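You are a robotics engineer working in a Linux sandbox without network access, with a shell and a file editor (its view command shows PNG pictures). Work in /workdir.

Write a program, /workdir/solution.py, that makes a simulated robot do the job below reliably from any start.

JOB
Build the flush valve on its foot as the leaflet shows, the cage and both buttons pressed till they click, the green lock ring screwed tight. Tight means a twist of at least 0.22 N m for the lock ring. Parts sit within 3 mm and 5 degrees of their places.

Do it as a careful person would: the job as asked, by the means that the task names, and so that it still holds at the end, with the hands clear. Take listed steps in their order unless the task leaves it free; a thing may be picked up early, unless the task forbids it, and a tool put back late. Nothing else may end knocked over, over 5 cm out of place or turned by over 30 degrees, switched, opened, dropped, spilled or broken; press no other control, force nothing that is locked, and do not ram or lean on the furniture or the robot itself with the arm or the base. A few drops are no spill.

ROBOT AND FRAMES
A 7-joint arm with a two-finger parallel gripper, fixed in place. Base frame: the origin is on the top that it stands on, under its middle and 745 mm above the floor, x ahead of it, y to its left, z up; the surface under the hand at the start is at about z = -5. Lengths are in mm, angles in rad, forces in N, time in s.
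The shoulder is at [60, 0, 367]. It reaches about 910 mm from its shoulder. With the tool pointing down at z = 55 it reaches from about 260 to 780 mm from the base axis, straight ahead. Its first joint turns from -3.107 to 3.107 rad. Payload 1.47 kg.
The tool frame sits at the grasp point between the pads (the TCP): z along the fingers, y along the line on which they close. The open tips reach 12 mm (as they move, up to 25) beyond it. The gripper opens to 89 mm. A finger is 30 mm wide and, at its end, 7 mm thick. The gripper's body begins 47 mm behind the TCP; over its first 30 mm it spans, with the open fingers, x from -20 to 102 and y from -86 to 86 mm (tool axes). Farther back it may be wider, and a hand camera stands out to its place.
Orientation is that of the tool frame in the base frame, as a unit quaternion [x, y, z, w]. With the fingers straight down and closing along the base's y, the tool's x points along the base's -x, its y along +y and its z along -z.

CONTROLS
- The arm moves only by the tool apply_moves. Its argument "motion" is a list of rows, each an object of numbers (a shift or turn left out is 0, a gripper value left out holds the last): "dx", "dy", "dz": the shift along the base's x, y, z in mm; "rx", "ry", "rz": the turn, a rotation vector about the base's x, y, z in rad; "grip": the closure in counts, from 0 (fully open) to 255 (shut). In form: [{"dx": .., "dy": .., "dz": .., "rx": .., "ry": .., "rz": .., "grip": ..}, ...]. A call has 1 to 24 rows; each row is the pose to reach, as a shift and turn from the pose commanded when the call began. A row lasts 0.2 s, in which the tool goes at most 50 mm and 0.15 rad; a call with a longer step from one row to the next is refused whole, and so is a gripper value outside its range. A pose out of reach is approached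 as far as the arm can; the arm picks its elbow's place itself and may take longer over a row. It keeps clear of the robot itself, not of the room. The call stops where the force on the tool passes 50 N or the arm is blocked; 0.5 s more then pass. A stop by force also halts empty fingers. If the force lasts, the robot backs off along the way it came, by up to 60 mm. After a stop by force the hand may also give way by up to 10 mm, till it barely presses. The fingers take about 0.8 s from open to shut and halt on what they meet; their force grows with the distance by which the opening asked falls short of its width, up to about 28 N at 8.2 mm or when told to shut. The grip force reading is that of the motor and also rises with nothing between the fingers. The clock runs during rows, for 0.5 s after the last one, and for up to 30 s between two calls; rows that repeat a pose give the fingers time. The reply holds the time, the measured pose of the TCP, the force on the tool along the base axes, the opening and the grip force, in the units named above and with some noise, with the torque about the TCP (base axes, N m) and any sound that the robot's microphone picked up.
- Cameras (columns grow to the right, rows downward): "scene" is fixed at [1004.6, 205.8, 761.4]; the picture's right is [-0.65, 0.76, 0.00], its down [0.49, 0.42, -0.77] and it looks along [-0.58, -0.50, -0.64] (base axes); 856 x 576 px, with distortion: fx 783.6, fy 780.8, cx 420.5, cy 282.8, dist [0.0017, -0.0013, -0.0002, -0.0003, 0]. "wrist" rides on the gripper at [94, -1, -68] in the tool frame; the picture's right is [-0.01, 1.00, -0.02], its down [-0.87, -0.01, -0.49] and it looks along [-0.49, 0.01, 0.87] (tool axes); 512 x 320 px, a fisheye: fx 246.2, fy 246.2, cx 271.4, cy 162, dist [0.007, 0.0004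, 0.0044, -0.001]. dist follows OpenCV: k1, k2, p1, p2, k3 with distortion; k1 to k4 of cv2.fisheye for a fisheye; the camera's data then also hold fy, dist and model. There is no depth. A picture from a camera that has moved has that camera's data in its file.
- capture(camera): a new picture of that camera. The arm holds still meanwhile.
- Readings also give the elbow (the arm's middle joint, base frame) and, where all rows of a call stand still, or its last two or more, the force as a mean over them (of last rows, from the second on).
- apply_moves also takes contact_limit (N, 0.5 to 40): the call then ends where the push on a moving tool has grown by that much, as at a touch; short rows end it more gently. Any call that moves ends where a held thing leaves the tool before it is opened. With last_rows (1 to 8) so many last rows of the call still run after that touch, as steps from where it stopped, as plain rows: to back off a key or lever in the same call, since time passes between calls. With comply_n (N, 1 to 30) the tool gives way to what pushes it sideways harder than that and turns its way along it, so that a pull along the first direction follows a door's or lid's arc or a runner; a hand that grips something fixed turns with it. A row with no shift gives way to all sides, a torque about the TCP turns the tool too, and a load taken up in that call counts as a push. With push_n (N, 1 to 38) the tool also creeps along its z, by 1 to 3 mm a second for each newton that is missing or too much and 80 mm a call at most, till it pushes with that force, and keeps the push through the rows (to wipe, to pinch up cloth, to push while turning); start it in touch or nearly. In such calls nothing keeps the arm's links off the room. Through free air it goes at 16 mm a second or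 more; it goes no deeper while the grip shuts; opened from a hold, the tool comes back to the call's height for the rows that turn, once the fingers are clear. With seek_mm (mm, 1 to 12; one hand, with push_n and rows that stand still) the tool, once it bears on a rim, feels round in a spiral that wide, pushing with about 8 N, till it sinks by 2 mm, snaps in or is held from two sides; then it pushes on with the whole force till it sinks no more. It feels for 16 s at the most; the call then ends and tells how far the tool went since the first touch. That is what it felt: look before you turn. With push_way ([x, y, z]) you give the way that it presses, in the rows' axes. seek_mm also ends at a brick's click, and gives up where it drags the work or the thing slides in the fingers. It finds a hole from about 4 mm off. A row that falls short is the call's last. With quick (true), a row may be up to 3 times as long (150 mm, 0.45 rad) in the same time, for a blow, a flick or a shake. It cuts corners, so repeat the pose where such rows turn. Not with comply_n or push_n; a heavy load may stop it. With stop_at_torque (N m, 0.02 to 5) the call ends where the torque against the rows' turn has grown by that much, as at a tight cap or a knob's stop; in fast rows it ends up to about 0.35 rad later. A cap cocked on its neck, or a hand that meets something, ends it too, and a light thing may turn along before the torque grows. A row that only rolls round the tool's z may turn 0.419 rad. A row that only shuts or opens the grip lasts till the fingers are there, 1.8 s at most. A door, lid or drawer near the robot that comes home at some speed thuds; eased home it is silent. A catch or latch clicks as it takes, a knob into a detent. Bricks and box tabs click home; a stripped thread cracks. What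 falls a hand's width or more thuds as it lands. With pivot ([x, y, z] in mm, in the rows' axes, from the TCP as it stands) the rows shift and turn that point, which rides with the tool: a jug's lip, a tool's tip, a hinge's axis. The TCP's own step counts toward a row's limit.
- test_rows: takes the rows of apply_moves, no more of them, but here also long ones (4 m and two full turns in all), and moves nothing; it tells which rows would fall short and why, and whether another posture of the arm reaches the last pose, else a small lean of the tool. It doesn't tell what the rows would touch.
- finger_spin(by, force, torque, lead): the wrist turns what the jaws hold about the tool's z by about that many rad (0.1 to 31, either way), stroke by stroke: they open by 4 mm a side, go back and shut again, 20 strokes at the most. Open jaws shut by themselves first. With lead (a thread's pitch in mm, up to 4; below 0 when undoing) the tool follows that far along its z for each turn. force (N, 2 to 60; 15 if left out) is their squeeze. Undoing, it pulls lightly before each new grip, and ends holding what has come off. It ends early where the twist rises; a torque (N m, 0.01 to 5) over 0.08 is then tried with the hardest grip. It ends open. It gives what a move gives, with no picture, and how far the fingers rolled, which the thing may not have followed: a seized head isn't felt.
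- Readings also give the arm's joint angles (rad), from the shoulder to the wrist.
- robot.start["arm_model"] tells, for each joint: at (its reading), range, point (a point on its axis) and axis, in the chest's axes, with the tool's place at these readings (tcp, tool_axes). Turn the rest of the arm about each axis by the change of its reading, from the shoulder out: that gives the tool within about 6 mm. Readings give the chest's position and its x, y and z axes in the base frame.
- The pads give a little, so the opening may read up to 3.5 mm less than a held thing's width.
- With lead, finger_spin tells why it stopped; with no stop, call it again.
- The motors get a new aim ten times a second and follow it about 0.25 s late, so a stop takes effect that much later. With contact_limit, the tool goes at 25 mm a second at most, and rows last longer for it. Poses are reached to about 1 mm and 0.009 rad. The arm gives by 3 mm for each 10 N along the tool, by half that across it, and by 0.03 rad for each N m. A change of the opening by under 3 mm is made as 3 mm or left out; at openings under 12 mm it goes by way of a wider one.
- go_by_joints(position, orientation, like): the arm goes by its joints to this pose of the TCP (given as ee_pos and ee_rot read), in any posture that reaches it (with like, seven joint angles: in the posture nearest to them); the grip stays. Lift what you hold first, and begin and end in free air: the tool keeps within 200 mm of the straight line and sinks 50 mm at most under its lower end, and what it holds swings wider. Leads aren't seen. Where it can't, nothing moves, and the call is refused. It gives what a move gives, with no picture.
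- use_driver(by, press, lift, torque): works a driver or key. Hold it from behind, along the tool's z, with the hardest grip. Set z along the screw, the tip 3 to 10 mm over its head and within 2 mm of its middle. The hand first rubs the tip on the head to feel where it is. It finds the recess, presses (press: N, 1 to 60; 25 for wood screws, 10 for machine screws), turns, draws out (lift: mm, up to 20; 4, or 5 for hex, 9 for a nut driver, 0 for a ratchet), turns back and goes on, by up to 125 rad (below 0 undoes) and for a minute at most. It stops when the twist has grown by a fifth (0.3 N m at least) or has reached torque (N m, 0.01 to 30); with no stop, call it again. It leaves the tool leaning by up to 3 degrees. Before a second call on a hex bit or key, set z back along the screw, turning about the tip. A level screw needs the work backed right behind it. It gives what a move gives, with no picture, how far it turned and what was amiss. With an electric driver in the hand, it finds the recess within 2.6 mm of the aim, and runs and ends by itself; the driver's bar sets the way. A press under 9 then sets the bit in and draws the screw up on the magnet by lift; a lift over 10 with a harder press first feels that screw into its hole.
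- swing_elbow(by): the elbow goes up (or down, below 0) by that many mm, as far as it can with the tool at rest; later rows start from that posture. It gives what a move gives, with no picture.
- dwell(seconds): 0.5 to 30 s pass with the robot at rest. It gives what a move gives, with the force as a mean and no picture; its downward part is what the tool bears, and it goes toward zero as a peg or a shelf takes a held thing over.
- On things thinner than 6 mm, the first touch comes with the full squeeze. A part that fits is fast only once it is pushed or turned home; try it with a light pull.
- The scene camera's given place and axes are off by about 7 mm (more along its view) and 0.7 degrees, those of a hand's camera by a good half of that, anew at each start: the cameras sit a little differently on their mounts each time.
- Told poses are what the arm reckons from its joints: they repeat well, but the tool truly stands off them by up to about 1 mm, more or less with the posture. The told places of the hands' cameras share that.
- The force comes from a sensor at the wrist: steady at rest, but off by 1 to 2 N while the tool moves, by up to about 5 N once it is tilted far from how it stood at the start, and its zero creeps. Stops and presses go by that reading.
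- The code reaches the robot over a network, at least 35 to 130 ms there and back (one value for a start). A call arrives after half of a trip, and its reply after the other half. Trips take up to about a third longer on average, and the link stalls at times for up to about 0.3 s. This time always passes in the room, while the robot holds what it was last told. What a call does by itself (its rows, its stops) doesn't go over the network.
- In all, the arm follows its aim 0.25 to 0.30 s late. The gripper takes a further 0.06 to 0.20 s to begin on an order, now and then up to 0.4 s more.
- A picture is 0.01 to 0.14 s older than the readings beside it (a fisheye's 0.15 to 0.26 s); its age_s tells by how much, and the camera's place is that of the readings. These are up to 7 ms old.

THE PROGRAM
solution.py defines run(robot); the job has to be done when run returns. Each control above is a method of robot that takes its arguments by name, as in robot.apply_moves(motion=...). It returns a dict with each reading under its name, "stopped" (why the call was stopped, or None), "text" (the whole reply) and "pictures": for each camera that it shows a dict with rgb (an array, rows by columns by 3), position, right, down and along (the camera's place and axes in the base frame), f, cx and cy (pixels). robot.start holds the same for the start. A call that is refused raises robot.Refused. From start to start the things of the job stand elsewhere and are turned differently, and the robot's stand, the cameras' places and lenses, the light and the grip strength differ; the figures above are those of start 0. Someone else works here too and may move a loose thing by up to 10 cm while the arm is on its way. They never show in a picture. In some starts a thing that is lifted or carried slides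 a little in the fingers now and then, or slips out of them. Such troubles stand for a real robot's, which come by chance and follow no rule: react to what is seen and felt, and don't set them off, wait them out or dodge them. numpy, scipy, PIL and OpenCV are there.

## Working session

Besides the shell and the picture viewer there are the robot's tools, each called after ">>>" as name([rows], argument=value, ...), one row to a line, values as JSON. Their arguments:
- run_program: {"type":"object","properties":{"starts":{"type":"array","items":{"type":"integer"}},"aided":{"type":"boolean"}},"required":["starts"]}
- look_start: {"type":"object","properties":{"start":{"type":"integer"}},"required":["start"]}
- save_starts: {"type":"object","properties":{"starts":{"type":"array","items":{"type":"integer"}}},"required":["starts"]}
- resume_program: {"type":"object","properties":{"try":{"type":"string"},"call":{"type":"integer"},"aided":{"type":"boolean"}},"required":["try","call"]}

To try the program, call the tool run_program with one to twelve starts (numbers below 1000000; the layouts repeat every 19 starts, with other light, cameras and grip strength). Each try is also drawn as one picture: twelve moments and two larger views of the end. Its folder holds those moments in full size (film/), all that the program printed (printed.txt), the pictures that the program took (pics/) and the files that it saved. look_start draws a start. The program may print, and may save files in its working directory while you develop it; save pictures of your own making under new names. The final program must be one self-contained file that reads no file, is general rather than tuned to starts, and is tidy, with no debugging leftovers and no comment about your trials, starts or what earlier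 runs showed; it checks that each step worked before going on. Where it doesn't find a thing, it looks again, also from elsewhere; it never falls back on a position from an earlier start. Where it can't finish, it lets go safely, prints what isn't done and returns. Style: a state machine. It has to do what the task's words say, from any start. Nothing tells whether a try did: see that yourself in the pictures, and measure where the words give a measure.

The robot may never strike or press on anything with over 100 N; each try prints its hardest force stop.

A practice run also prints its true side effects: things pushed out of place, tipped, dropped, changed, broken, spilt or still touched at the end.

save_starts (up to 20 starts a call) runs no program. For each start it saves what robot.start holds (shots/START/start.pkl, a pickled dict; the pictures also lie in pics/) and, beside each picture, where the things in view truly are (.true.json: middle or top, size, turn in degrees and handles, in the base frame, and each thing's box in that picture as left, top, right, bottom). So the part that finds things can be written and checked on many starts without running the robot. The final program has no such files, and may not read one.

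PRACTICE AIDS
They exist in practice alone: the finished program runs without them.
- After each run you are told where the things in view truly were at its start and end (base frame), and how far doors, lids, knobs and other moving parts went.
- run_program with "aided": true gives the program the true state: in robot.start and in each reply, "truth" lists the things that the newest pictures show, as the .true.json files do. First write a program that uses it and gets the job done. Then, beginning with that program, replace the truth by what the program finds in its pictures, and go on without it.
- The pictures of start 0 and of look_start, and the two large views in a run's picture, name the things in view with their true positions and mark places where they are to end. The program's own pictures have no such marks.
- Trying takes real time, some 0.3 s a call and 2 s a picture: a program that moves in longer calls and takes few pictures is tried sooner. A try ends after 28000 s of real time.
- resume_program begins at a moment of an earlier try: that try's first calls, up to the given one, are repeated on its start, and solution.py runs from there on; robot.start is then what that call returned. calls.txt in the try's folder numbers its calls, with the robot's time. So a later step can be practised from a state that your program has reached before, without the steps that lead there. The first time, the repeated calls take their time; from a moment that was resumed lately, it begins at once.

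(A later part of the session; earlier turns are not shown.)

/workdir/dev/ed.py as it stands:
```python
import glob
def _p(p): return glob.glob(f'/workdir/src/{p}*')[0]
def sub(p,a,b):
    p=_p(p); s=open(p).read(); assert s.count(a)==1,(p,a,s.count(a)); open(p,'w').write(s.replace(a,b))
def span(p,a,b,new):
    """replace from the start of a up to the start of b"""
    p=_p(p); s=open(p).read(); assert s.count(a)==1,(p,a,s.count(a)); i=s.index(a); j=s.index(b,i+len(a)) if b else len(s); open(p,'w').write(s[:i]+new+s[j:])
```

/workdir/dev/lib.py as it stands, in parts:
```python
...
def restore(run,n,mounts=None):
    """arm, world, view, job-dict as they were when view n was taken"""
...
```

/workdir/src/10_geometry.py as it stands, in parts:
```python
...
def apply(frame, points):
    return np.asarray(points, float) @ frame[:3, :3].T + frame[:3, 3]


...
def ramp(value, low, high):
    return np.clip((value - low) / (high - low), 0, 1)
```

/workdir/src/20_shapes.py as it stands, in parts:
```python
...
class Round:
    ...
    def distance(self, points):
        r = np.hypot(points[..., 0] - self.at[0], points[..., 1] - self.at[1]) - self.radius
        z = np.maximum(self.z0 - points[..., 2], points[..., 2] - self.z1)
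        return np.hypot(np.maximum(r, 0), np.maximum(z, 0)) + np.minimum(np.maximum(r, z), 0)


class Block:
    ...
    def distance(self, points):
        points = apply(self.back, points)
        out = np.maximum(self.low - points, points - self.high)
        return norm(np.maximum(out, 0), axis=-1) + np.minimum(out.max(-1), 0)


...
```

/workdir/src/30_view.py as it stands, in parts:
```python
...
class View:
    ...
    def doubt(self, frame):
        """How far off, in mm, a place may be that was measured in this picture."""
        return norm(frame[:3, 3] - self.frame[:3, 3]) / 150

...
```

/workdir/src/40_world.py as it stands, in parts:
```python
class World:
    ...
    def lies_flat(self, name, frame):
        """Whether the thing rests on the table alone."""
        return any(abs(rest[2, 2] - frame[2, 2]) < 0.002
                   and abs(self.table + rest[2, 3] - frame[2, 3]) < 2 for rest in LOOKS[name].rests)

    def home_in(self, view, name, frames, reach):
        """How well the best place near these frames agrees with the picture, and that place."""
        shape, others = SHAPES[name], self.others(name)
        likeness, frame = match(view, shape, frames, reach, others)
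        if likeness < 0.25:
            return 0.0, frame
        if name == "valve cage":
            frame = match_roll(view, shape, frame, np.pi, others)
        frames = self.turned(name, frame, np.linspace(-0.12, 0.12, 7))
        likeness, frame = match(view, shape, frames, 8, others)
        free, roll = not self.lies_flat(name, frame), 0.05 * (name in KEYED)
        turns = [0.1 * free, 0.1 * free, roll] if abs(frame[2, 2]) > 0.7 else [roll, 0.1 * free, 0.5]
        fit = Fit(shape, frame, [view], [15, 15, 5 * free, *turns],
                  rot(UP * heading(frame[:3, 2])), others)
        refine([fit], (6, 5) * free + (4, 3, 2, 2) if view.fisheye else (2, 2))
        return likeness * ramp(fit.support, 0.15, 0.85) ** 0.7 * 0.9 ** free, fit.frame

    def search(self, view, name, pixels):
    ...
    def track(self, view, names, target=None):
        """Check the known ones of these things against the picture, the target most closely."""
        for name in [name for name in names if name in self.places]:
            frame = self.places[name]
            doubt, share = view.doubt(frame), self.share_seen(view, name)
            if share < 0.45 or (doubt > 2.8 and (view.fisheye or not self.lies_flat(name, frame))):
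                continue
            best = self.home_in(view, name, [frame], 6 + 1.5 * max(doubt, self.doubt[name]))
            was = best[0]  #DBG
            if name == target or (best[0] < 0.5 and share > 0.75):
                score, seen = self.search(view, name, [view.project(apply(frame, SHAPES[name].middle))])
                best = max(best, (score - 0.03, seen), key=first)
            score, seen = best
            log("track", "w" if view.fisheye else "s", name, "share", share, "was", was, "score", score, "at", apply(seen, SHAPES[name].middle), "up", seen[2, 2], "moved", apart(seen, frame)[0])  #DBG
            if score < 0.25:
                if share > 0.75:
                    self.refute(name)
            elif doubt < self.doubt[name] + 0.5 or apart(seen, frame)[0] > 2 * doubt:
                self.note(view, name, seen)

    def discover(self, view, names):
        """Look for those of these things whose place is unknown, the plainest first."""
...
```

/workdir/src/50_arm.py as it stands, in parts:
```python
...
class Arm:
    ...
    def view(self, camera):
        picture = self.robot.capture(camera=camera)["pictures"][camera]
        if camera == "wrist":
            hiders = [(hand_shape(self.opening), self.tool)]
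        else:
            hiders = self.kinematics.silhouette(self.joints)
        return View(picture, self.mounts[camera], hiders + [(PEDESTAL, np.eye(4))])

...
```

```bash
cd /workdir && cat > dev/e6.py <<'E'
from ed import *
sub('40','''        return likeness * ramp(fit.support, 0.15, 0.85) ** 0.7 * 0.9 ** free, fit.frame
''','''        odds = 0.9 ** free * (1 - ramp(self.share_buried(name, fit.frame, view.doubt(frame)), 0, 0.5) / 2)
        return likeness * ramp(fit.support, 0.15, 0.85) ** 0.7 * odds, fit.frame
''')
sub('40','''    def home_in(self''','''    def share_buried(self, name, frame, doubt):
        """How much of a part would have to be inside the foot."""
        if name not in SEATS or "foot" not in self.places:
            return 0.0
        gaps = SHAPES["foot"].distance(self.places["foot"], apply(frame, SHAPES[name].points))
        return (gaps < -doubt - self.doubt["foot"]).mean()

    def home_in(self''')
sub('40','''            if share < 0.45 or (doubt > 2.8 and (view.fisheye or not self.lies_flat(name, frame))):
                continue
''','''            too_far = doubt > 2.8 and (view.fisheye or not self.lies_flat(name, frame))
            if too_far or share < (0.1 if name == target else 0.45):
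                continue
''')
E
./py e6.py; cat > dev/q4.py <<'E'
from lib import *
import lib
R=sys.argv[1]; ims=[]
for n in map(int,sys.argv[2:]):
    a,w,v,d=restore(R,n); name=d['job']['to_do'][0]; t=d['truth'][name]; print(n,'truth',t['centre'],t['tilt']); t0=time.time()
    w.track(v,[name],name); w.places.pop(name,0); w.discover(v,[name]); print(round(time.time()-t0,1))
E
./py q4.py 048_start13 60 61 66 79 110
```

```text
60 truth [284.0, -148.0, 18.0] 180
found w valve seal 0.88 [ 283.89 -147.32   19.87] -1.00
0.8
61 truth [284.0, -148.0, 18.0] 180
track s valve seal share 0.31 was 0.99 score 0.99 at [ 271.76 -153.02   -0.  ] up -1.00 moved 6.51
found s valve seal 0.87 [ 271.76 -153.02   -0.  ] -1.00
0.7
66 truth [284.0, -148.0, 18.0] 180
track w valve seal share 0.26 was 0.29 score 0.86 at [ 283.77 -147.95   18.6 ] up -1.00 moved 22.21
found w valve seal 0.89 [ 283.77 -147.95   18.61] -1.00
0.8
79 truth [284.0, -148.0, 18.0] 180
track w valve seal share 0.57 was 0.43 score 0.86 at [ 283.4  -147.78   18.7 ] up -1.00 moved 22.12
found w valve seal 0.89 [ 283.37 -147.83   18.61] -1.00
1.6
110 truth [284.0, -148.0, 18.0] 180
track w valve seal share 0.11 was 0.47 score 0.86 at [ 282.7  -147.56   17.66] up -1.00 moved 19.17
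found w valve seal 0.89 [ 282.71 -147.55   17.66] -1.00
1.1
```

```bash
cd /workdir && wc -l src/* && cat build && cat dev/sol_dev.py dev/sab.py && cat solution.py
```

```text
    6 src/00_head.txt
   96 src/10_geometry.py
  114 src/20_shapes.py
   88 src/25_parts.py
  116 src/27_body.py
  179 src/30_view.py
  183 src/35_fit.py
  284 src/40_world.py
  123 src/50_arm.py
  267 src/60_plan.py
  431 src/70_job.py
 1887 total
#!/bin/bash
# builds the self-contained solution.py
cd /workdir
{ cat src/00_head.txt; cat src/[1-9]*.py | grep -v '#DBG$'; } > solution.py
python3 -m py_compile solution.py && wc -l solution.py
import sys; sys.path.insert(0,'/workdir/dev')
from harness import run
"""practice only: drops / flips parts on purpose to exercise the recovery"""
import harness,lib,os
from lib import *
def make(plan):
    def hook(job,st):
        rng=np.random.default_rng(int(os.getcwd().split('start')[-1])+int(os.path.basename(os.getcwd())[:3])); todo={k:list(v) for k,v in plan.items()}
        a,w,P=job.arm,job.world,job.planner; ocarry=job.carry; og=lib.grasps
        def nxt(): return next((v for k,v in todo.items() if k in job.part),[])
        def gr(name,place):
            G=list(og(name,place))
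            return [g._replace(use='stand') for g in G if g.use=='fetch' and g.tool[2,0]>.7 and g.width==HOLDS_STANDING[name][1]] if nxt()[:1]==['flip'] else G
        lib.grasps=gr
        def carry():
            L=nxt()
            if not L or (L[0]!='flip' and job.grasp.use!='mount'): return ocarry()
            act=L[0]
            if act=='flip':
                sp=w.free_spots(job.part,a.tool[:3,3])[0]
                T=[pose(s+122*UP,pointing(level(t),l)) for s in sp for t in circle(12) for l in (-1.55,1.55)]; T=[t for t in T if (t@job.grip)[2,2]<-.5]
                job.travel(T[P.prices([np.array(T)],60).argmin()])
            else:
                goal=P.goal(job.part,job.grasp,job.grip,a.tool)[1]
                job.travel(shifted(goal@inv(job.grip),(SEATS[job.part].travel+HOVER+10)*UP+act*level(rng.uniform(0,7))))
            L.pop(0); a.grip(min(88,a.opening+25)); a.grip(0); raise Trouble(f'SABOTAGE {act}')
        job.carry=carry; job.run()
    return lambda robot:harness.run(robot,hook=hook)
import sys; sys.path.insert(0,'/workdir/dev')
import sab
run=sab.make(dict(seal=['flip',30],tube=[40],float=[35],bracket=['flip',45],ring=[40],half=[20],full=[30]))
```

```bash
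cd /workdir && cat src/70_job.py
```

```text
# ------------------------------------------------------------------- the job

PATIENCE = 15
TWIST = 0.35


class Job:
    """The state machine: each state is a method that returns the next one."""

    def __init__(self, robot):
        self.arm, self.world = Arm(robot), World()
        self.planner = Planner(self.arm, self.world)
        self.to_do = list(SEATS)
        self.troubles = Counter()
        self.calibrated = False
        self.grasp = None       # how the part is taken
        self.grip = None        # the held part's frame in the tool
        self.goal = None        # where the held part is going
        self.fumbles = 0        # troubles since it was taken

    def run(self):
        state = self.find_foot
        state = vars(self).pop("first", state)  #DBG
        while state:
            log("==", state.__name__, self.to_do[:1], self)  #DBG
            try:
                state = state()
            except (Trouble, ArithmeticError, LookupError, ValueError, cv2.error) as trouble:
                print(f"{state.__name__}: {trouble}")
                log("TROUBLE", state.__name__, self.to_do[:1], trouble, "" if isinstance(trouble, Trouble) else "\n" + __import__("traceback").format_exc())  #DBG
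                self.troubles[len(self.to_do)] += 1
                if state == self.withdraw:
                    break
                state = self.recover if self.troubles[len(self.to_do)] < PATIENCE else self.withdraw
        print("Not done: " + ", ".join(self.to_do) if self.to_do else "The flush valve is built.")

    # ---- helpers

    @property
    def part(self):
        return self.to_do[0]

    @property
    def loose(self):
        """The things whose places have to be watched."""
        return [name for name in LOOKS
                if name in self.to_do or name == "button stand" or not self.calibrated]

    @property
    def short(self):
        """How far the held part is above its goal."""
        return (self.arm.tool @ self.grip - self.goal)[2, 3]

    @property
    def clicks_due(self):
        """How many catches have to be shut when the present part is home."""
        return sum(name not in self.to_do[1:] for name in CLICKING)

    @property
    def clicked(self):
        return self.part in CLICKING and self.arm.clicks >= self.clicks_due

    def travel(self, tool):
        if self.grip is None:
            self.arm.follow(self.planner.way(tool))
        else:
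            load = apply(self.grip, SHAPES[self.part].points[::3])
            self.arm.follow(self.planner.way(tool, load), 25)

    def overlook(self):
        world = self.world
        world.overview = self.arm.view("scene")
        if "leaflet" not in world.places:
            world.find_leaflet(world.overview)
        world.track(world.overview, self.loose)
        world.discover(world.overview, self.loose)

    def look_down(self):
        world, view = self.world, self.arm.view("wrist")
        world.track(view, self.loose, self.part)
        if self.calibrated and self.part not in world.places:
            height = world.height_over_seat(view, self.part, 0.5)
            if height is not None:
                world.put(self.part, shifted(world.seat(self.part), height * UP), 1)
        world.discover(view, self.loose)

    def viewpoint(self, point, distance, leans=(0, 0.4, -0.4), turns=circle(12)):
        """A handy tool frame from which the wrist camera sees that point, or None."""
        tools = [pose(point, pointing(level(turn), lean)) @ pose([-25, 0, -distance])
                 for turn in turns for lean in leans]
        return self.planner.cheapest(tools, self.arm.opening)

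    def lookout(self, turn, lean=0.0):
        """A tool frame high above everything, turned that far aside from the foot."""
        ahead = heading(self.world.places["foot"][:3, 3] - SHOULDER) if "foot" in self.world.places else 0
        angle = np.clip(ahead + turn, -1.9, 1.6)
        return pose(SHOULDER + (340 + 250 * lean) * level(angle), pointing(level(angle - np.pi / 2), lean))

    def look_around(self, *names):
        """Look with both cameras from several places, until these things are found."""
        world = self.world
        tools = [self.lookout(*at) for at in itertools.product((0.9, 0, -0.9, -1.6, 1.6), (0, 0.7))]
        if self.calibrated and names[0] not in world.places:
            middle = world.seat(names[0])[:3, 3]
            tools[1:1] = [self.viewpoint(middle, 150, turns=side + np.array([-0.5, 0, 0.5]))
                          for side in circle(3)]
        for tool in tools:
            if tool is not None and not world.places.keys() >= set(names):
                with contextlib.suppress(Trouble):
                    self.travel(tool)
                self.overlook()
                self.look_down()
        if names[0] not in world.places:
            world.refuted.clear()
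            self.troubles[len(self.to_do)] += 3
            raise Trouble(f"the {names[0]} is nowhere to be seen")

    def check_hold(self):
        opening, width = self.arm.opening, self.grasp.width
        fits = opening < width + 8 and (opening > width - 7 or self.part in SOFT)
        if opening < 3 or not (fits or self.grasp.use == "fetch"):
            raise Trouble(f"the {self.part} is not in the fingers as planned")

    def straddle(self, height, turn=0.0):
        """Set the open fingers upright around the ring, their tips that high over its seat."""
        arm, width = self.arm, self.grasp.width
        arm.grip(width + 10)
        tool = pose(apply(self.goal, (height + tip_length(width)) * UP),
                    pointing(level(heading(arm.tool[:3, 1]) + turn), 0))
        above = shifted(tool, (max(0, (arm.tool - tool)[2, 3]) + 4) * UP)
        arm.follow([shifted(arm.tool, 4 * UP), above @ spin(turn / 2), above, tool], 10)

    def let_go(self):
        """Open the fingers a little and back off, as far as the arm can."""
        arm = self.arm
        self.grip = None
        if arm.opening > 3:
            arm.grip(max(arm.opening, self.grasp.width if self.grasp else 0) + 10)
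        arm.run_rows(arm.paced([backed_off(arm.tool, 0), backed_off(arm.tool)], 20))

    # ---- states

    def find_foot(self):
        """Rise clear of everything, take up the arm's plain posture and find the foot."""
        arm = self.arm
        self.overlook()
        arm.follow([shifted(arm.tool, max(0, 390 - arm.tool[2, 3]) * UP)])
        arm.repose(shifted(self.lookout(0), 25 * UP))
        self.look_around("foot", "leaflet")
        return self.calibrate

    def calibrate(self):
        """Measure the foot, the table's height and both cameras' mounts."""
        arm, world, views = self.arm, self.world, []
        world.doubt = dict.fromkeys(world.places, 20)
        outward = heading(world.places["foot"][:3, 3] - SHOULDER) - np.pi / 2
        for distance, turn, lean in ((190, 0, 0), (105, -1.7, 0), (105, -0.8, 0.4), (105, 1.7, 0),
                                     (105, 0.8, 0.4), (105, 0, -0.35), (85, 0, 0)):
            tool = self.viewpoint(apply(world.places["foot"], 30 * UP), distance, [lean],
                                  outward + turn + np.array([-0.3, 0, 0.3]))
            if tool is not None:
                self.travel(tool)
                views.append(arm.view("wrist"))
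                world.centre_foot(views)
                world.align(world.overview)
        if len(views) < 3 or world.fit_foot(views, 4) < 0.4:
            world.refute("foot")
            arm.mounts = {camera: Mount() for camera in arm.mounts}
            raise Trouble("the foot is not where it seemed to be")
        tool = pose(apply(world.places["foot"], (PIN_TOP + tip_length(0)) * UP),
                    pointing(level(outward), 0))
        self.travel(shifted(tool, 20 * UP))
        arm.grip(0)
        if not arm.feel(shifted(tool, -8 * UP), 3, 1.5):
            raise Trouble("the foot's pin is not where it seemed to be")
        log("pin", arm.tool[:3, 3] - tool[:3, 3])  #DBG
        world.set_table(world.table + arm.tool[2, 3] - tool[2, 3])
        arm.follow([shifted(tool, 40 * UP)])
        world.fit_foot(views, 0)
        self.calibrated = True
        for view in views:
            world.track(view, self.loose)
        world.align(world.overview)
        log("scene", arm.mounts["scene"].error * [1, 1, 1, 57, 57, 57])  #DBG
        return self.locate

    def locate(self):
        self.grasp = None
        self.overlook()
        self.look_around(self.part)
        return self.inspect if self.troubles[len(self.to_do)] > 1 else self.approach

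    def inspect(self):
        """After repeated trouble, see the part and its neighbours from yet another side."""
        middle = apply(self.world.places[self.part], SHAPES[self.part].middle)
        tool = self.viewpoint(middle, 130, (0, 0.4, -0.4, 0.8, -0.8),
                              2.4 * self.troubles[len(self.to_do)] + np.array([-0.7, 0, 0.7]))
        if tool is not None:
            self.travel(tool)
            self.look_down()
            self.look_around(self.part)
        return self.approach

    def approach(self):
        """Hover over the part until a close look confirms the planned grasp."""
        arm, world = self.arm, self.world
        self.grasp = self.planner.grasp(self.part)
        for _ in range(4):
            self.travel(backed_off(self.grasp.tool))
            arm.grip(self.grasp.opening)
            self.look_down()
            if self.part not in world.places:
                raise Trouble(f"the {self.part} is no longer there")
            self.grasp = self.planner.grasp(self.part)
            distance, angle = apart(arm.tool, backed_off(self.grasp.tool))
            if distance < 12 and angle < 0.2 and world.doubt[self.part] < 2:
                return self.pick
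        raise Trouble(f"the {self.part} cannot be made out")

    def pick(self):
        arm, world, grasp = self.arm, self.world, self.grasp
        arm.follow([backed_off(grasp.tool)])
        arm.grip(grasp.opening)
        if arm.feel(backed_off(grasp.tool, 0), 6) or arm.feel(grasp.tool, 6):
            if apart(arm.tool, grasp.tool)[0] > 3:
                raise Trouble("the fingers met something")
            arm.follow([shifted(arm.tool, 0.7 * UP)])
        likeness, _ = match(arm.view("wrist"), SHAPES[self.part], [world.places[self.part]], 3)
        log("last look", likeness)  #DBG
        if likeness < 0.3 and self.troubles[len(self.to_do)] < 3:
            raise Trouble(f"the {self.part} has moved")
        arm.grip(grasp.width - 18 if self.part in SOFT else 0)
        self.check_hold()
        del world.places[self.part]
        self.grip, self.fumbles = inv(arm.tool) @ grasp.place, 0
        log("picked", arm.opening, self.grip[:3, 3], self.grip[:3, 2])  #DBG
        if world.over_seat(self.part, grasp.place):
            self.goal = world.seat(self.part)
            return self.insert
        arm.follow([backed_off(grasp.tool, 0), backed_off(grasp.tool)], 20)
        return self.carry

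    def carry(self):
        """Bring the part over its goal, and see there how it sits in the fingers."""
        arm, mounting = self.arm, self.grasp.use == "mount"
        rise = (SEATS[self.part].travel + HOVER if mounting else 45) * UP
        for _ in range(3):
            self.check_hold()
            cost, self.goal = self.planner.goal(self.part, self.grasp, self.grip, arm.tool)
            if cost > TOO_DEAR:
                raise Trouble(f"the {self.part} cannot be placed as it is held")
            self.travel(shifted(self.goal @ inv(self.grip), rise))
            narrowed = min(1, arm.opening / self.grasp.width) if self.part in SOFT else 1
            squash = inv(self.grip) @ np.diag([1, narrowed, 1, 1]) @ self.grip
            fit = find_in_hand(arm.view("wrist"), self.part, arm.tool, arm.tool @ self.grip @ squash,
                               0.03 if self.fumbles else 0.25)
            if fit.support > 0.3:
                self.grip = inv(arm.tool) @ fit.frame @ inv(squash)
            elif mounting:
                raise Trouble(f"the {self.part} cannot be made out in the fingers")
            distance, angle = apart(arm.tool, shifted(self.goal @ inv(self.grip), rise))
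            if distance < 10 and angle < 0.15:
                arm.follow([shifted(self.goal @ inv(self.grip), rise - 8 * UP)])
                return self.insert if mounting else self.set_down
        raise Trouble(f"the {self.part} keeps sliding")

    def set_down(self):
        arm = self.arm
        arm.feel(shifted(self.goal @ inv(self.grip), -10 * UP), 3, 3)
        log("down", self.short)  #DBG
        if self.grasp.use != "turn":
            self.world.put(self.part, self.goal, 4)
        self.let_go()
        self.look_down()
        self.planner.set_downs[self.part, self.grasp.use] += 1
        if self.planner.set_downs[self.part, self.grasp.use] > 4:
            raise Trouble(f"the {self.part} does not stay as it is put")
        return self.locate

    def insert(self):
        """Lower the part to its seat, feeling for the way past each rim that it meets."""
        arm, seat = self.arm, SEATS[self.part]
        turns = [0.04, -0.04, 0.09, -0.09, 0] if self.part in KEYED else []
        slack, stuck_at = seat.slack, np.inf
        for _ in range(16):
            before = self.short
            arm.feel(shifted(arm.aim, -(before + 5) * UP), 5, 3)
            log("feel", (arm.tool @ self.grip - self.goal)[:3, 3])  #DBG
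            if self.short < slack or self.clicked:
                break
            if self.short < before - 2:
                continue
            if turns and self.short < 15:
                lifted = shifted(arm.tool, 1.5 * UP)
                turned = shifted(self.goal @ spin(turns.pop(0)) @ inv(self.grip), (self.short + 1.5) * UP)
                arm.run_rows([lifted, between(lifted, turned, 0.5), turned, turned])
                if abs(arm.torque[2]) > 0.25:   # it does not turn, so it has found its keyway
                    arm.run_rows([lifted, lifted])
                    slack = self.short
            elif self.short < stuck_at - 1:
                stuck_at = self.short
                arm.seek(seat.push)
                log("seek", (arm.tool @ self.grip - self.goal)[:3, 3])  #DBG
            else:
                break
        self.check_hold()
        if not (self.clicked or -3.3 < self.short < slack + 1.5):
            raise Trouble(f"the {self.part} does not go in")
        if self.part in SOCKETS and not self.clicked:
            return self.touch_button
        return {"valve cage": self.press, "lock ring": self.take_ring}.get(self.part, self.verify)

    def touch_button(self):
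        """Leave the button standing in its socket and set the shut finger tips on its head."""
        arm = self.arm
        self.let_go()
        self.world.put(self.part, shifted(self.goal, 2 * UP), 1)
        top = self.world.seat(self.part) @ pose((64 + tip_length(0)) * UP)
        tools = [pose(top[:3, 3], pointing(level(heading(top[:3, 1]) + half + turn), 0))
                 for half in circle(2) for turn in (0, -0.5, 0.5)]
        tool = tools[self.planner.prices([np.array(tools)], 0, [self.part]).argmin()]
        arm.grip(0)
        self.travel(shifted(tool, 22 * UP))
        if not arm.feel(shifted(tool, -4 * UP), 3, 3):
            raise Trouble(f"the {self.part} does not stand in its socket")
        log("touch", (arm.tool - tool)[:3, 3])  #DBG
        return self.press

    def press(self):
        self.arm.press(self.clicks_due)
        if not self.clicked:
            raise Trouble(f"the {self.part} does not click")
        return self.verify

    def take_ring(self):
        """Take the ring afresh, from straight above and high enough to clear the sockets."""
        height, self.grip = np.clip(self.short, 0, 6) + 14, None
        self.straddle(height)
        return self.screw

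    def screw(self):
        arm = self.arm
        for _ in range(4):
            was = arm.tool  #DBG
            arm.call("finger_spin", by=31, force=20, torque=TWIST, lead=2)
            log("spin", (arm.tool - was)[:3, 3], arm.stopped or None)  #DBG
            if arm.clicks < self.clicks_due:
                return self.press_cage_again
            if "torque asked" in arm.stopped:
                return self.verify
            if arm.stopped:
                break
        raise Trouble("the lock ring has not come tight")

    def press_cage_again(self):
        """The cage was heard to pop out: press it home by the ring and the bracket."""
        arm = self.arm
        height = (arm.tool - self.goal)[2, 3] - tip_length(self.grasp.width)
        askew = heading(self.world.places["foot"][:3, 1]) - heading(arm.tool[:3, 1])
        self.straddle(2, arm.joints[6] + wrap(2 * (askew - arm.joints[6])) / 2)
        arm.grip(0)
        arm.feel(shifted(arm.tool, -10 * UP), 3, 3)
        arm.press(self.clicks_due)
        self.straddle(np.clip(height, 14, 20))
        if arm.clicks < self.clicks_due:
            raise Trouble("the valve cage does not click again")
        return self.screw

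    def verify(self):
        """Let go and see that the part sits on its seat."""
        arm, world = self.arm, self.world
        self.let_go()
        height = world.height_over_seat(arm.view("wrist"), self.part, 0.25)
        if not (self.clicked if self.part in CLICKING else height is not None and abs(height) < 3):
            raise Trouble(f"the {self.part} is not on its seat")
        arm.clicks = min(arm.clicks, self.clicks_due)
        world.put(self.part, self.goal, 0.5)
        if self.to_do.pop(0) == "lock ring":
            return self.gauge_sockets
        return self.locate if self.to_do else self.withdraw

    def gauge_sockets(self):
        """The bracket turns a little as the ring is tightened: see where it has ended."""
        world, name, views = self.world, "button bracket", []
        place = world.places[name]
        for side in (-1, 1):
            turns = heading(place[:3, 1]) + np.pi + side * np.array([0.3, 0.7, 1.1, 1.5])
            tool = self.viewpoint(apply(place, (30, 0, 20)), 80, turns=turns)
            if tool is not None:
                self.travel(tool)
                views.append(self.arm.view("wrist"))
        fit = Fit(SHAPES[name], place, views, [0.5, 0.5, 0.1, 0, 0, 0.05], others=world.others(name))
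        refine([fit])
        log("sockets", len(views), fit.support, fit.moved * [1, 1, 1, 57, 57, 57])  #DBG
        if fit.support > 0.25:
            world.put(name, fit.frame, 0.5)
        return self.locate

    def recover(self):
        """Try again with a held part, then put it back; with none, look for it anew."""
        arm, world = self.arm, self.world
        arm.call("dwell", seconds=1.5)
        if self.grip is None:
            if self.grasp:
                self.planner.failures.append(self.grasp.tool)
        elif arm.opening > 3:
            self.fumbles += 1
            if self.fumbles > 1:
                self.grasp = self.grasp._replace(use="fetch")
            if self.fumbles < 4:
                part, seat = arm.tool @ self.grip, world.seat(self.part)
                rise = SEATS[self.part].travel + HOVER - (part - seat)[2, 3]
                arm.follow([shifted(arm.tool, (rise if world.over_seat(self.part, part) else 15) * UP)], 8)
                return self.carry
            arm.feel(shifted(arm.tool, (world.table - arm.tool[2, 3]) * UP), 3)
        self.let_go()
        self.look_down()
        return self.locate if self.calibrated else self.find_foot

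    def withdraw(self):
        """Put down whatever is held and take the hand away from the work."""
        arm = self.arm
        if self.grip is not None and arm.opening > 3:
            arm.feel(shifted(arm.tool, (self.world.table - arm.tool[2, 3]) * UP), 3)
        if self.to_do:
            self.let_go()
        self.travel(self.lookout(0))


def run(robot):
    Job(robot).run()
```

```bash
cd /workdir && cat src/60_plan.py src/50_arm.py
```

```text
# ---------------------------------------------------------------- planning

# How a part is held: where on its axis, its width there, and how far the pads reach below that.
HOLDS_STANDING = {
    "valve seal": (10, 17.8, 6.2), "overflow tube": (91, 28, 13), "float": (21, 48, 7),
    "valve cage": (96, 37, 14), "button bracket": (4.5, 54, 3.4), "lock ring": (18, 49, 7),
    "full flush button": (58, 21.8, 7), "half flush button": (58, 15.6, 7)}
HOLDS_LYING = {
    "valve cage": [(60, 58, 16), (99, 37, 10)], "overflow tube": [(70, 28, 12)],
    "float": [(26, 48, 16)], "lock ring": [(23.5, 49, 16)],
    "full flush button": [(57.6, 21.8, 10.5)], "half flush button": [(57.7, 15.6, 7.8)]}
HOLDS_UPTURNED = {"valve seal": (1.3, 48, 9), "button bracket": (4, 54, 6)}
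HOVER = 20
FETCH_COST = 9
TOO_DEAR = 60

# A grasp serves to "mount" a part, to "stand" it up, to "turn" it over, or only to "fetch" it
# to a handier spot.
Grasp = namedtuple("Grasp", "tool width opening use cost place")


def pointing(across, lean):
    """Tool axes that close along across and lean about it."""
    along = rot(across * lean) @ unit(across * across[2] - UP)
    return np.c_[np.cross(across, along), across, along]


def pinch(point, across, lean, width, drop):
    """The tool frame that holds point with the pads' lowest corner drop mm below it."""
    axes, sine, cosine = pointing(across, lean), abs(np.sin(lean)), np.cos(lean)
    aside = max(0, 15 - drop / (sine + cosine)) * ramp(sine, 0, 0.3)
    depth = (drop - (15 - aside) * sine) / cosine
    return pose(point - axes @ [-np.sign(axes[2, 0]) * aside, 0, tip_length(width) - depth], axes)


def standing_grasps(name, place, play):
    height, width, drop = HOLDS_STANDING[name]
    turns, leans = circle(24), np.arange(-4, 5) * 0.2
    if name in KEYED:
        turns = turns[abs(np.cos(turns)) < (0.55 if name == "button bracket" else 0.75)]
    for turn, lean in itertools.product(turns, leans):
        tool = pinch(height * UP, level(turn), lean, width, drop)
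        use = "mount" if abs(lean) <= (0 if name in KEYED else 0.45) else "fetch"
        rib_hidden = name == "valve cage" and tool[0, 0] < 0
        yield Grasp(place @ tool, width, width + play, use, 4 * abs(lean) + 1.5 * rib_hidden, place)
    if name == "button bracket":
        for turn, lean in itertools.product(circle(2), leans):
            tool = pinch(np.array([44, 0, 16]), level(turn), lean, 16.4, 6.5)
            yield Grasp(place @ tool, 16.4, 16.4 + play, "fetch", 3 + abs(lean), place)


def lying_grasps(name, place, play):
    axis = place[:3, 2]
    side, floor = unit(np.cross(UP, axis)), apply(place, SHAPES[name].points)[:, 2].min() + 0.7
    for flip, lean, roll, (rank, (height, width, drop)) in itertools.product(
            (1, -1), np.arange(-7, 8) * 0.125, np.arange(-3, 4) * 0.2, enumerate(HOLDS_LYING[name])):
        point, opening = apply(place, height * UP), width + play
        drop = min(drop, (point[2] - floor - (opening / 2 + 7) * abs(np.sin(roll))) / np.cos(roll))
        if drop > 3:
            tool = pinch(point, flip * rot(axis * roll) @ side, flip * lean, width, drop)
            cost = 1.5 * rank + 4 * abs(roll) + max(0, 7 - drop)
            if lean > 0.2:
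                use = "mount" if name in SOCKETS else "stand"
                yield Grasp(tool, width, opening, use, cost + 3 * abs(lean - 0.65), place)
            yield Grasp(tool, width, opening, "fetch", cost + abs(lean), place)


def stem_grasps(place, play):
    """Rough grasps of a lying button by its stem. Fingers that meet it askew turn it square."""
    middle, side = apply(place, 32 * UP), unit(np.cross(UP, place[:3, 2]))
    for flip, lean, skew in itertools.product((1, -1), np.arange(-4, 5) * 0.22, np.arange(-3, 4) * 0.26):
        tool = pinch(middle, flip * rot(UP * skew) @ side, lean, 8, middle[2] - place[2, 3] + 3)
        yield Grasp(tool, 8, 8 + play + 24 * abs(skew), "fetch", 1 + 6 * skew ** 2 + abs(lean),
                    pose(middle) @ spin(skew) @ pose(-middle) @ place)


def endwise_grasps(name, place, play):
    """Rough grasps from end to end, for a part whose sides cannot be got at."""
    shape, index = SHAPES[name], 0 if name == "button bracket" else 2
    middle, width = apply(place, shape.middle), (shape.high - shape.low)[index]
    drop = min(12, middle[2] - apply(place, shape.points)[:, 2].min() - 1)
    if width + play < WIDE and abs(place[2, index]) < 0.6:
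        for turn, lean, aside in itertools.product(circle(2), np.arange(-4, 5) * 0.22, (0, -8, 8)):
            tool = pinch(middle, level(heading(place[:3, index]) + turn), lean, width, drop)
            tool = shifted(tool, aside * level(heading(tool[:3, 0])))
            if abs(apply(inv(tool), middle)[0]) < 12:
                yield Grasp(tool, width, width + play, "fetch", 1 + abs(lean) + abs(aside) / 8, place)


def upturned_grasps(name, place, play):
    height, width, drop = HOLDS_UPTURNED[name]
    for turn, lean in itertools.product(circle(2 if name in KEYED else 24), np.arange(-12, 13) * 0.1):
        across = place[:3, :3] @ level(np.pi / 2 + turn)
        tool = pinch(apply(place, height * UP), across, lean, width, drop)
        if abs(lean) > 0.3 and abs(across[2]) < 0.15:
            yield Grasp(tool, width, width + play, "turn", 0, place)
        yield Grasp(tool, width, width + play, "fetch", abs(lean) + 3 * abs(across[2]), place)


def grasps(name, place):
    """All ways to take hold of a part that rests at place, with ample and with little play."""
    for play, cost in ((18, 0), (8, 2.5)):
        if upright(place):
            ways = standing_grasps(name, place, play)
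        elif name in HOLDS_UPTURNED:
            ways = upturned_grasps(name, place, play)
        else:
            ways = lying_grasps(name, place, play)
        by_stem = stem_grasps(place, play) if name in SOCKETS and not upright(place) else []
        for grasp in (*ways, *by_stem, *endwise_grasps(name, place, play)):
            yield grasp._replace(cost=grasp.cost + cost)


def laid(name, grasp):
    """How the part is to meet the table, with its middle over the origin. One that is turned
    over is set on its edge, a little past the point of balance."""
    shape, axes, axis = SHAPES[name], grasp.place[:3, :3], grasp.place[:3, 2]
    if grasp.use == "turn":
        target = rot(1.85 * unit(np.cross(grasp.tool[:3, 2], -UP))) @ -UP
    else:
        rests = [STANDING] if grasp.use == "stand" else LOOKS[name].rests
        rise = min((rest[2, 2] for rest in rests), key=lambda rise: abs(rise - axis[2]))
        target = np.sqrt(1 - min(1, rise ** 2)) * level(heading(axis)) + rise * UP
    axes = turn_onto(axis, target) @ axes
    return pose(-axes @ shape.middle * (1, 1, 0) - (shape.points @ axes[2]).min() * UP, axes)


def backed_off(tools, share=1.0):
    """The tool frames from which these are approached."""
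    return pose(15 * UP) @ tools @ pose(-55 * share * UP)


class Planner:
    """Chooses grasps, places and ways that the arm reaches without touching anything."""

    def __init__(self, arm, world):
        self.arm, self.world, self.kinematics = arm, world, arm.kinematics
        self.failures = []
        self.set_downs = Counter()

    def gaps(self, tools, joints, opening, left_out=(), load=None, floor=0.0):
        """The least clearance of the arm, the hand and its load (points in the tool frame)."""
        fingers, rest = hand_balls(round(opening))
        if load is not None:
            fingers = np.r_[fingers, np.c_[load, np.zeros(len(load))]]
        hand = np.r_[fingers, rest]
        fore, upper = self.kinematics.balls(joints)
        centres = hand[:, :3] @ tools[:, :3, :3].transpose(0, 2, 1) + tools[:, None, :3, 3]
        body = centres[:, len(fingers):, None]
        folded = np.minimum((norm(body - upper[:, None], axis=3).min(2) - rest[:, 3]).min(1) - 60,
                            norm(body[:, -2] - fore, axis=2).min(1) - 80)
        centres, radii = np.hstack([centres, fore]), np.r_[hand[:, 3], [62] * fore.shape[1]]
        heights = centres[..., 2] - radii - self.world.table
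        low = heights[:, :len(fingers)].min(1) - floor
        return np.min([self.world.gap(centres, radii, left_out), folded,
                       (PEDESTAL.distance(np.eye(4), centres) - radii).min(1),
                       heights[:, len(fingers):].min(1) + 4, np.where(low < -0.3, 4 * low, 60)], 0)

    def prices(self, stages, opening, left_out=(), origin=None):
        """The cost of each of several moves, given as stages of tool frames."""
        joints, strain, least = None, 0, 60
        for tools in stages:
            joints, reached = self.kinematics.inverse(tools, joints)
            strain = np.maximum(strain, self.kinematics.strain(joints) + 100 * ~reached)
            least = np.minimum(least, self.gaps(tools, joints, opening, left_out))
        cost = strain + 4 * ramp(-least, -14, 0) ** 2 + 5 * np.maximum(-least, 0)
        for failed in self.failures:
            cost += 8 * ((norm(stages[0][:, :3, 3] - failed[:3, 3], axis=1) < 20)
                         & (norm(stages[0][:, :3, :3] - failed[:3, :3], axis=(1, 2)) < 0.45))
        origin = self.arm.tool if origin is None else origin
        turned = norm(stages[-1][:, :3, :3] - origin[:3, :3], axis=(1, 2))
        travel = abs(joints - self.kinematics.inverse(origin)[0]).sum(1)
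        return cost + 0.15 * travel + ramp(turned, 0.1, 0.25)

    def cheapest(self, tools, opening):
        """The handiest of these tool frames, or None."""
        cost = self.prices([np.array(tools)], opening)
        return tools[cost.argmin()] if cost.min() < 12 else None

    def goal(self, name, grasp, grip, origin):
        """The cost and the frame of the best place for a part that sits at grip in the tool."""
        if grasp.use == "mount":
            places = [self.world.seat(name) @ spin(a) for a in circle(1 if name in KEYED else 24)]
            extra, rise = 0, SEATS[name].travel + HOVER
        else:
            spots, costs = self.world.free_spots(name, origin[:3, 3])
            places = [pose(spot) @ spin(a) @ laid(name, grasp) for spot in spots for a in circle(12)]
            extra, rise = np.repeat(costs, 12), 45
        tools = np.array(places) @ inv(grip)
        cost = extra + self.prices([tools, pose(rise / 2 * UP) @ tools, pose(rise * UP) @ tools,
                                    backed_off(tools)], grasp.width + 10, [name], origin)
        return cost.min(), places[cost.argmin()]

    def priced(self, name, options):
        """The grasps with the cost of getting at them added, the cheapest first."""
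        result = []
        for opening in {grasp.opening for grasp in options}:
            group = [grasp for grasp in options if grasp.opening == opening]
            tools = np.array([grasp.tool for grasp in group])
            costs = self.prices([tools, backed_off(tools, 0.4), backed_off(tools)], opening, [name])
            for grasp, cost in zip(group, costs):
                shape, place = SHAPES[name], grasp.place
                if cost < TOO_DEAR and name in KEYED:
                    balls = hand_balls(round(grasp.width))[0]
                    depth = balls[:, 3] - shape.distance(place, apply(grasp.tool, balls[:, :3]))
                    cost += 4 * max(0, depth.max() - 0.6)
                if not upright(place) and grasp.use != "fetch":
                    sight = unit(apply(place, shape.middle) - apply(grasp.tool, EYE))
                    cost += 2 * ramp(abs(sight @ place[:3, 2]), 0.85, 0.95)
                result.append(grasp._replace(cost=grasp.cost + cost))
        return sorted(result, key=lambda grasp: grasp.cost)

    def grasp(self, name):
        """The best grasp for bringing this part a step nearer to its seat."""
        def onward(grasp):
            grip = inv(grasp.tool) @ grasp.place
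            key = grasp.use, *grip[:3, 2].round(2), *(grip[:3, 0] * (name in KEYED)).round(1)
            if key not in known and len(known) < 40:
                known[key] = self.goal(name, grasp, grip, grasp.tool)[0]
            return known.get(key, TOO_DEAR)

        options = sorted(grasps(name, self.world.places[name]), key=lambda grasp: grasp.cost)
        direct = [grasp for grasp in options if grasp.use != "fetch"]
        best, lowest, extra, known = None, TOO_DEAR, 0, {}
        for group in (direct, [grasp for grasp in options if grasp.use == "fetch"]):
            for grasp in self.priced(name, [grasp for grasp in group if grasp.cost + extra < lowest]):
                if grasp.cost + extra + 1.5 < lowest and grasp.cost + extra + onward(grasp) < lowest:
                    best, lowest = grasp, grasp.cost + extra + onward(grasp)
            if lowest < FETCH_COST or group is not direct:
                break
            known.clear()
            extra = FETCH_COST * (1 + min(2, self.set_downs[name, "fetch"])) + min([15, *map(onward, direct[:6])])
        if best is None:
            raise Trouble(f"no way to take the {name}")
        log("grasp", name, best.use, best.width, "cost", best.cost, lowest, "play", best.opening - best.width, "z", best.tool[:3, 2], "x", best.tool[:3, 0])  #DBG
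        return best

    def way(self, goal, load=None):
        """Tool frames of a clear way to goal, no higher than it has to be."""
        arm, kinematics = self.arm, self.kinematics
        (last,), (reached,) = kinematics.inverse(goal)
        if not reached:
            raise Trouble("a pose is out of reach")
        best = -np.inf, None
        for height in (0, 110, 160, 210, 260, 320, 400):
            stops = [arm.joints]
            for frame, joints in ((arm.tool, arm.joints), (goal, last)):
                raised = shifted(frame, max(0, height - frame[2, 3]) * UP)
                stops.append(kinematics.inverse(raised, joints)[0][0])
            stops.append(last)
            joints = np.concatenate([np.linspace(a, b, 2 + int(abs(b - a).max() / 0.025))
                                     for a, b in zip(stops, stops[1:])])
            tools = kinematics.forward(joints)[0]
            gaps = self.gaps(tools, joints, arm.opening, load=load, floor=32)
            travel = np.r_[0, np.cumsum(abs(np.diff(joints, axis=0)).max(1))]
            needed = np.minimum(gaps[0] - 2 + 40 * travel, gaps[-1] - 2 + 40 * (travel[-1] - travel))
            spare = (gaps - np.minimum(needed, 15)).min()
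            if spare > best[0]:
                best = spare, [*tools[1:-1], goal]
            if spare >= 0:
                break
        log("way", height, "spare", best[0], gaps[-1], "q", last)  #DBG
        if min(best[0], gaps[-1]) < -13:
            raise Trouble("no clear way")
        return best[1]


# --------------------------------------------------------------------- arm

class Trouble(Exception):
    """A step did not go as it should."""


class Arm:
    """The robot's controls, in frames and millimetres."""

    def __init__(self, robot):
        self.robot, self.kinematics = robot, Kinematics(robot.start)
        self.mounts = {"scene": Mount(), "wrist": Mount()}
        self.clicks = 0         # catches heard to snap, less those heard to pop open
        self.wary = False       # after a collision, all moves are slow and end at a touch
        self.read(robot.start)
        self.aim = self.tool

    def read(self, reply):
        self.tool = pose(reply["ee_pos"], Rotation.from_quat(reply["ee_rot"]).as_matrix())
        self.joints, self.opening = np.array(reply["joint angles"]), reply["opening"]
        self.force, self.torque = np.array(reply["ft_force"]), np.array(reply["ft_torque"])
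        self.stopped = reply["stopped"] or ""
        sounds = " ".join(re.findall("heard:.*", reply["text"]))
        self.clicks = max(0, self.clicks + len(re.findall("snap|click", sounds)) - sounds.count("pop"))

    def call(self, control, **arguments):
        try:
            self.read(getattr(self.robot, control)(**arguments))
        except self.robot.Refused as refusal:
            raise Trouble(f"{control} was refused: {refusal}") from refusal
        self.aim = self.tool
        if "left the tool" in self.stopped:
            raise Trouble("the part slipped out of the fingers")

    def move(self, steps, **options):
        rows = [dict(zip(("dx", "dy", "dz", "rx", "ry", "rz"), step.tolist())) for step in steps]
        self.call("apply_moves", motion=rows, **options)

    def run_rows(self, frames, **options):
        """Rows count from the commanded pose, which is kept track of in aim."""
        self.move([np.r_[(frame - self.aim)[:3, 3], rotvec(frame[:3, :3] @ self.aim[:3, :3].T)]
                   for frame in frames], **options)
        if not self.stopped and apart(self.tool, frames[-1])[0] < 3:
            self.aim = between(frames[-1], self.tool, 0.3)

    def view(self, camera):
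        picture = self.robot.capture(camera=camera)["pictures"][camera]
        if camera == "wrist":
            hiders = [(hand_shape(self.opening), self.tool)]
        else:
            hiders = self.kinematics.silhouette(self.joints)
        return View(picture, self.mounts[camera], hiders + [(PEDESTAL, np.eye(4))])

    def paced(self, frames, pace):
        """Frames along this way, at most pace mm apart, that start and end gently."""
        frames = [self.aim, *frames]
        lengths = [max(np.divide(apart(a, b), (pace, 0.11))) for a, b in zip(frames, frames[1:])]
        marks = np.r_[0, np.cumsum(lengths)] + 1e-6 * np.arange(len(frames))
        count = int(marks[-1]) + (3 if pace * marks[-1] > 8 else 1)
        speeds = np.minimum(np.minimum(np.arange(count), np.arange(count)[::-1]) + 1, 3)
        places = np.interp(marks[-1] * speeds.cumsum() / speeds.sum(), marks, range(len(frames)))
        legs = np.minimum(places.astype(int), len(frames) - 2)
        return [between(frames[i], frames[i + 1], place - i) for i, place in zip(legs, places)]

    def follow(self, frames, pace=40):
        """Go through free air along these frames."""
        way = self.paced(frames, pace) + [frames[-1]]
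        for start in range(0, len(way), 20):
            rows = way[start:start + 20]
            self.run_rows(rows, **({"contact_limit": 15} if self.wary else {}))
            self.wary |= bool(self.stopped)
            if not self.stopped and 2.5 < apart(self.tool, rows[-1])[0] < 15:
                self.run_rows(self.paced(rows[-1:], 10))
            distance, angle = apart(self.tool, rows[-1])
            if self.stopped or distance > 6 or angle > 0.035:
                raise Trouble(self.stopped or "the arm fell short")

    def feel(self, frame, limit, pace=4):
        """Go straight toward frame until something is touched; tells whether it was."""
        for _ in range(8):
            way = self.paced([frame], pace)
            self.run_rows(way[:24], contact_limit=limit)
            if self.stopped or len(way) <= 24:
                break
        return bool(self.stopped)

    def seek(self, force):
        """Feel for the hole under a part that is in touch, push the part in and ease off."""
        self.call("apply_moves", motion=[{}] * 3, push_n=force, push_way=[0, 0, -1], seek_mm=4)
        if not self.stopped and self.force[2] > 3:
            self.call("apply_moves", motion=[{}] * 8, push_n=2, push_way=[0, 0, -1])

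    def press(self, clicks):
        """Press down, harder and harder, until there are that many clicks; then ease off.
        The arm yields outward under a load, so each step also steers it back."""
        start, total = self.tool[:3, 3], np.zeros(3)
        way = -UP - 0.38 * level(heading(start - SHOULDER))
        for _ in range(16):
            if self.clicks >= clicks or self.force[2] > 41 or start[2] - self.tool[2, 3] > 12:
                break
            astray = (self.tool[:3, 3] - start - 0.15 * self.force) * (1, 1, 0)
            step = min(2.8, 0.3 * (45 - self.force[2])) * way - 0.6 * astray
            self.move([step, step])
            log("   press", self.tool[:3, 3] - start, self.force)  #DBG
            if self.stopped:
                return
            total += step
        back = (self.tool[:3, 3] - start) * UP - total
        self.move([share * back for share in (0.3, 0.6, 1, 1)])

    def repose(self, tool):
        """Go to a tool frame in the posture that the planner reckons with."""
        self.call("go_by_joints", position=tool[:3, 3].tolist(),
                  orientation=Rotation.from_matrix(tool[:3, :3]).as_quat().tolist(),
                  like=self.kinematics.inverse(tool)[0][0].tolist())

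    def grip(self, opening):
        counts = np.interp(opening, [0, 8, 18.7, 36.9, 54, 71.8, WIDE], [255, 230, 200, 150, 100, 50, 0])
        aim = self.aim
        self.call("apply_moves", motion=[{"grip": round(counts)}])
        self.aim = self.tool if self.stopped else aim
```

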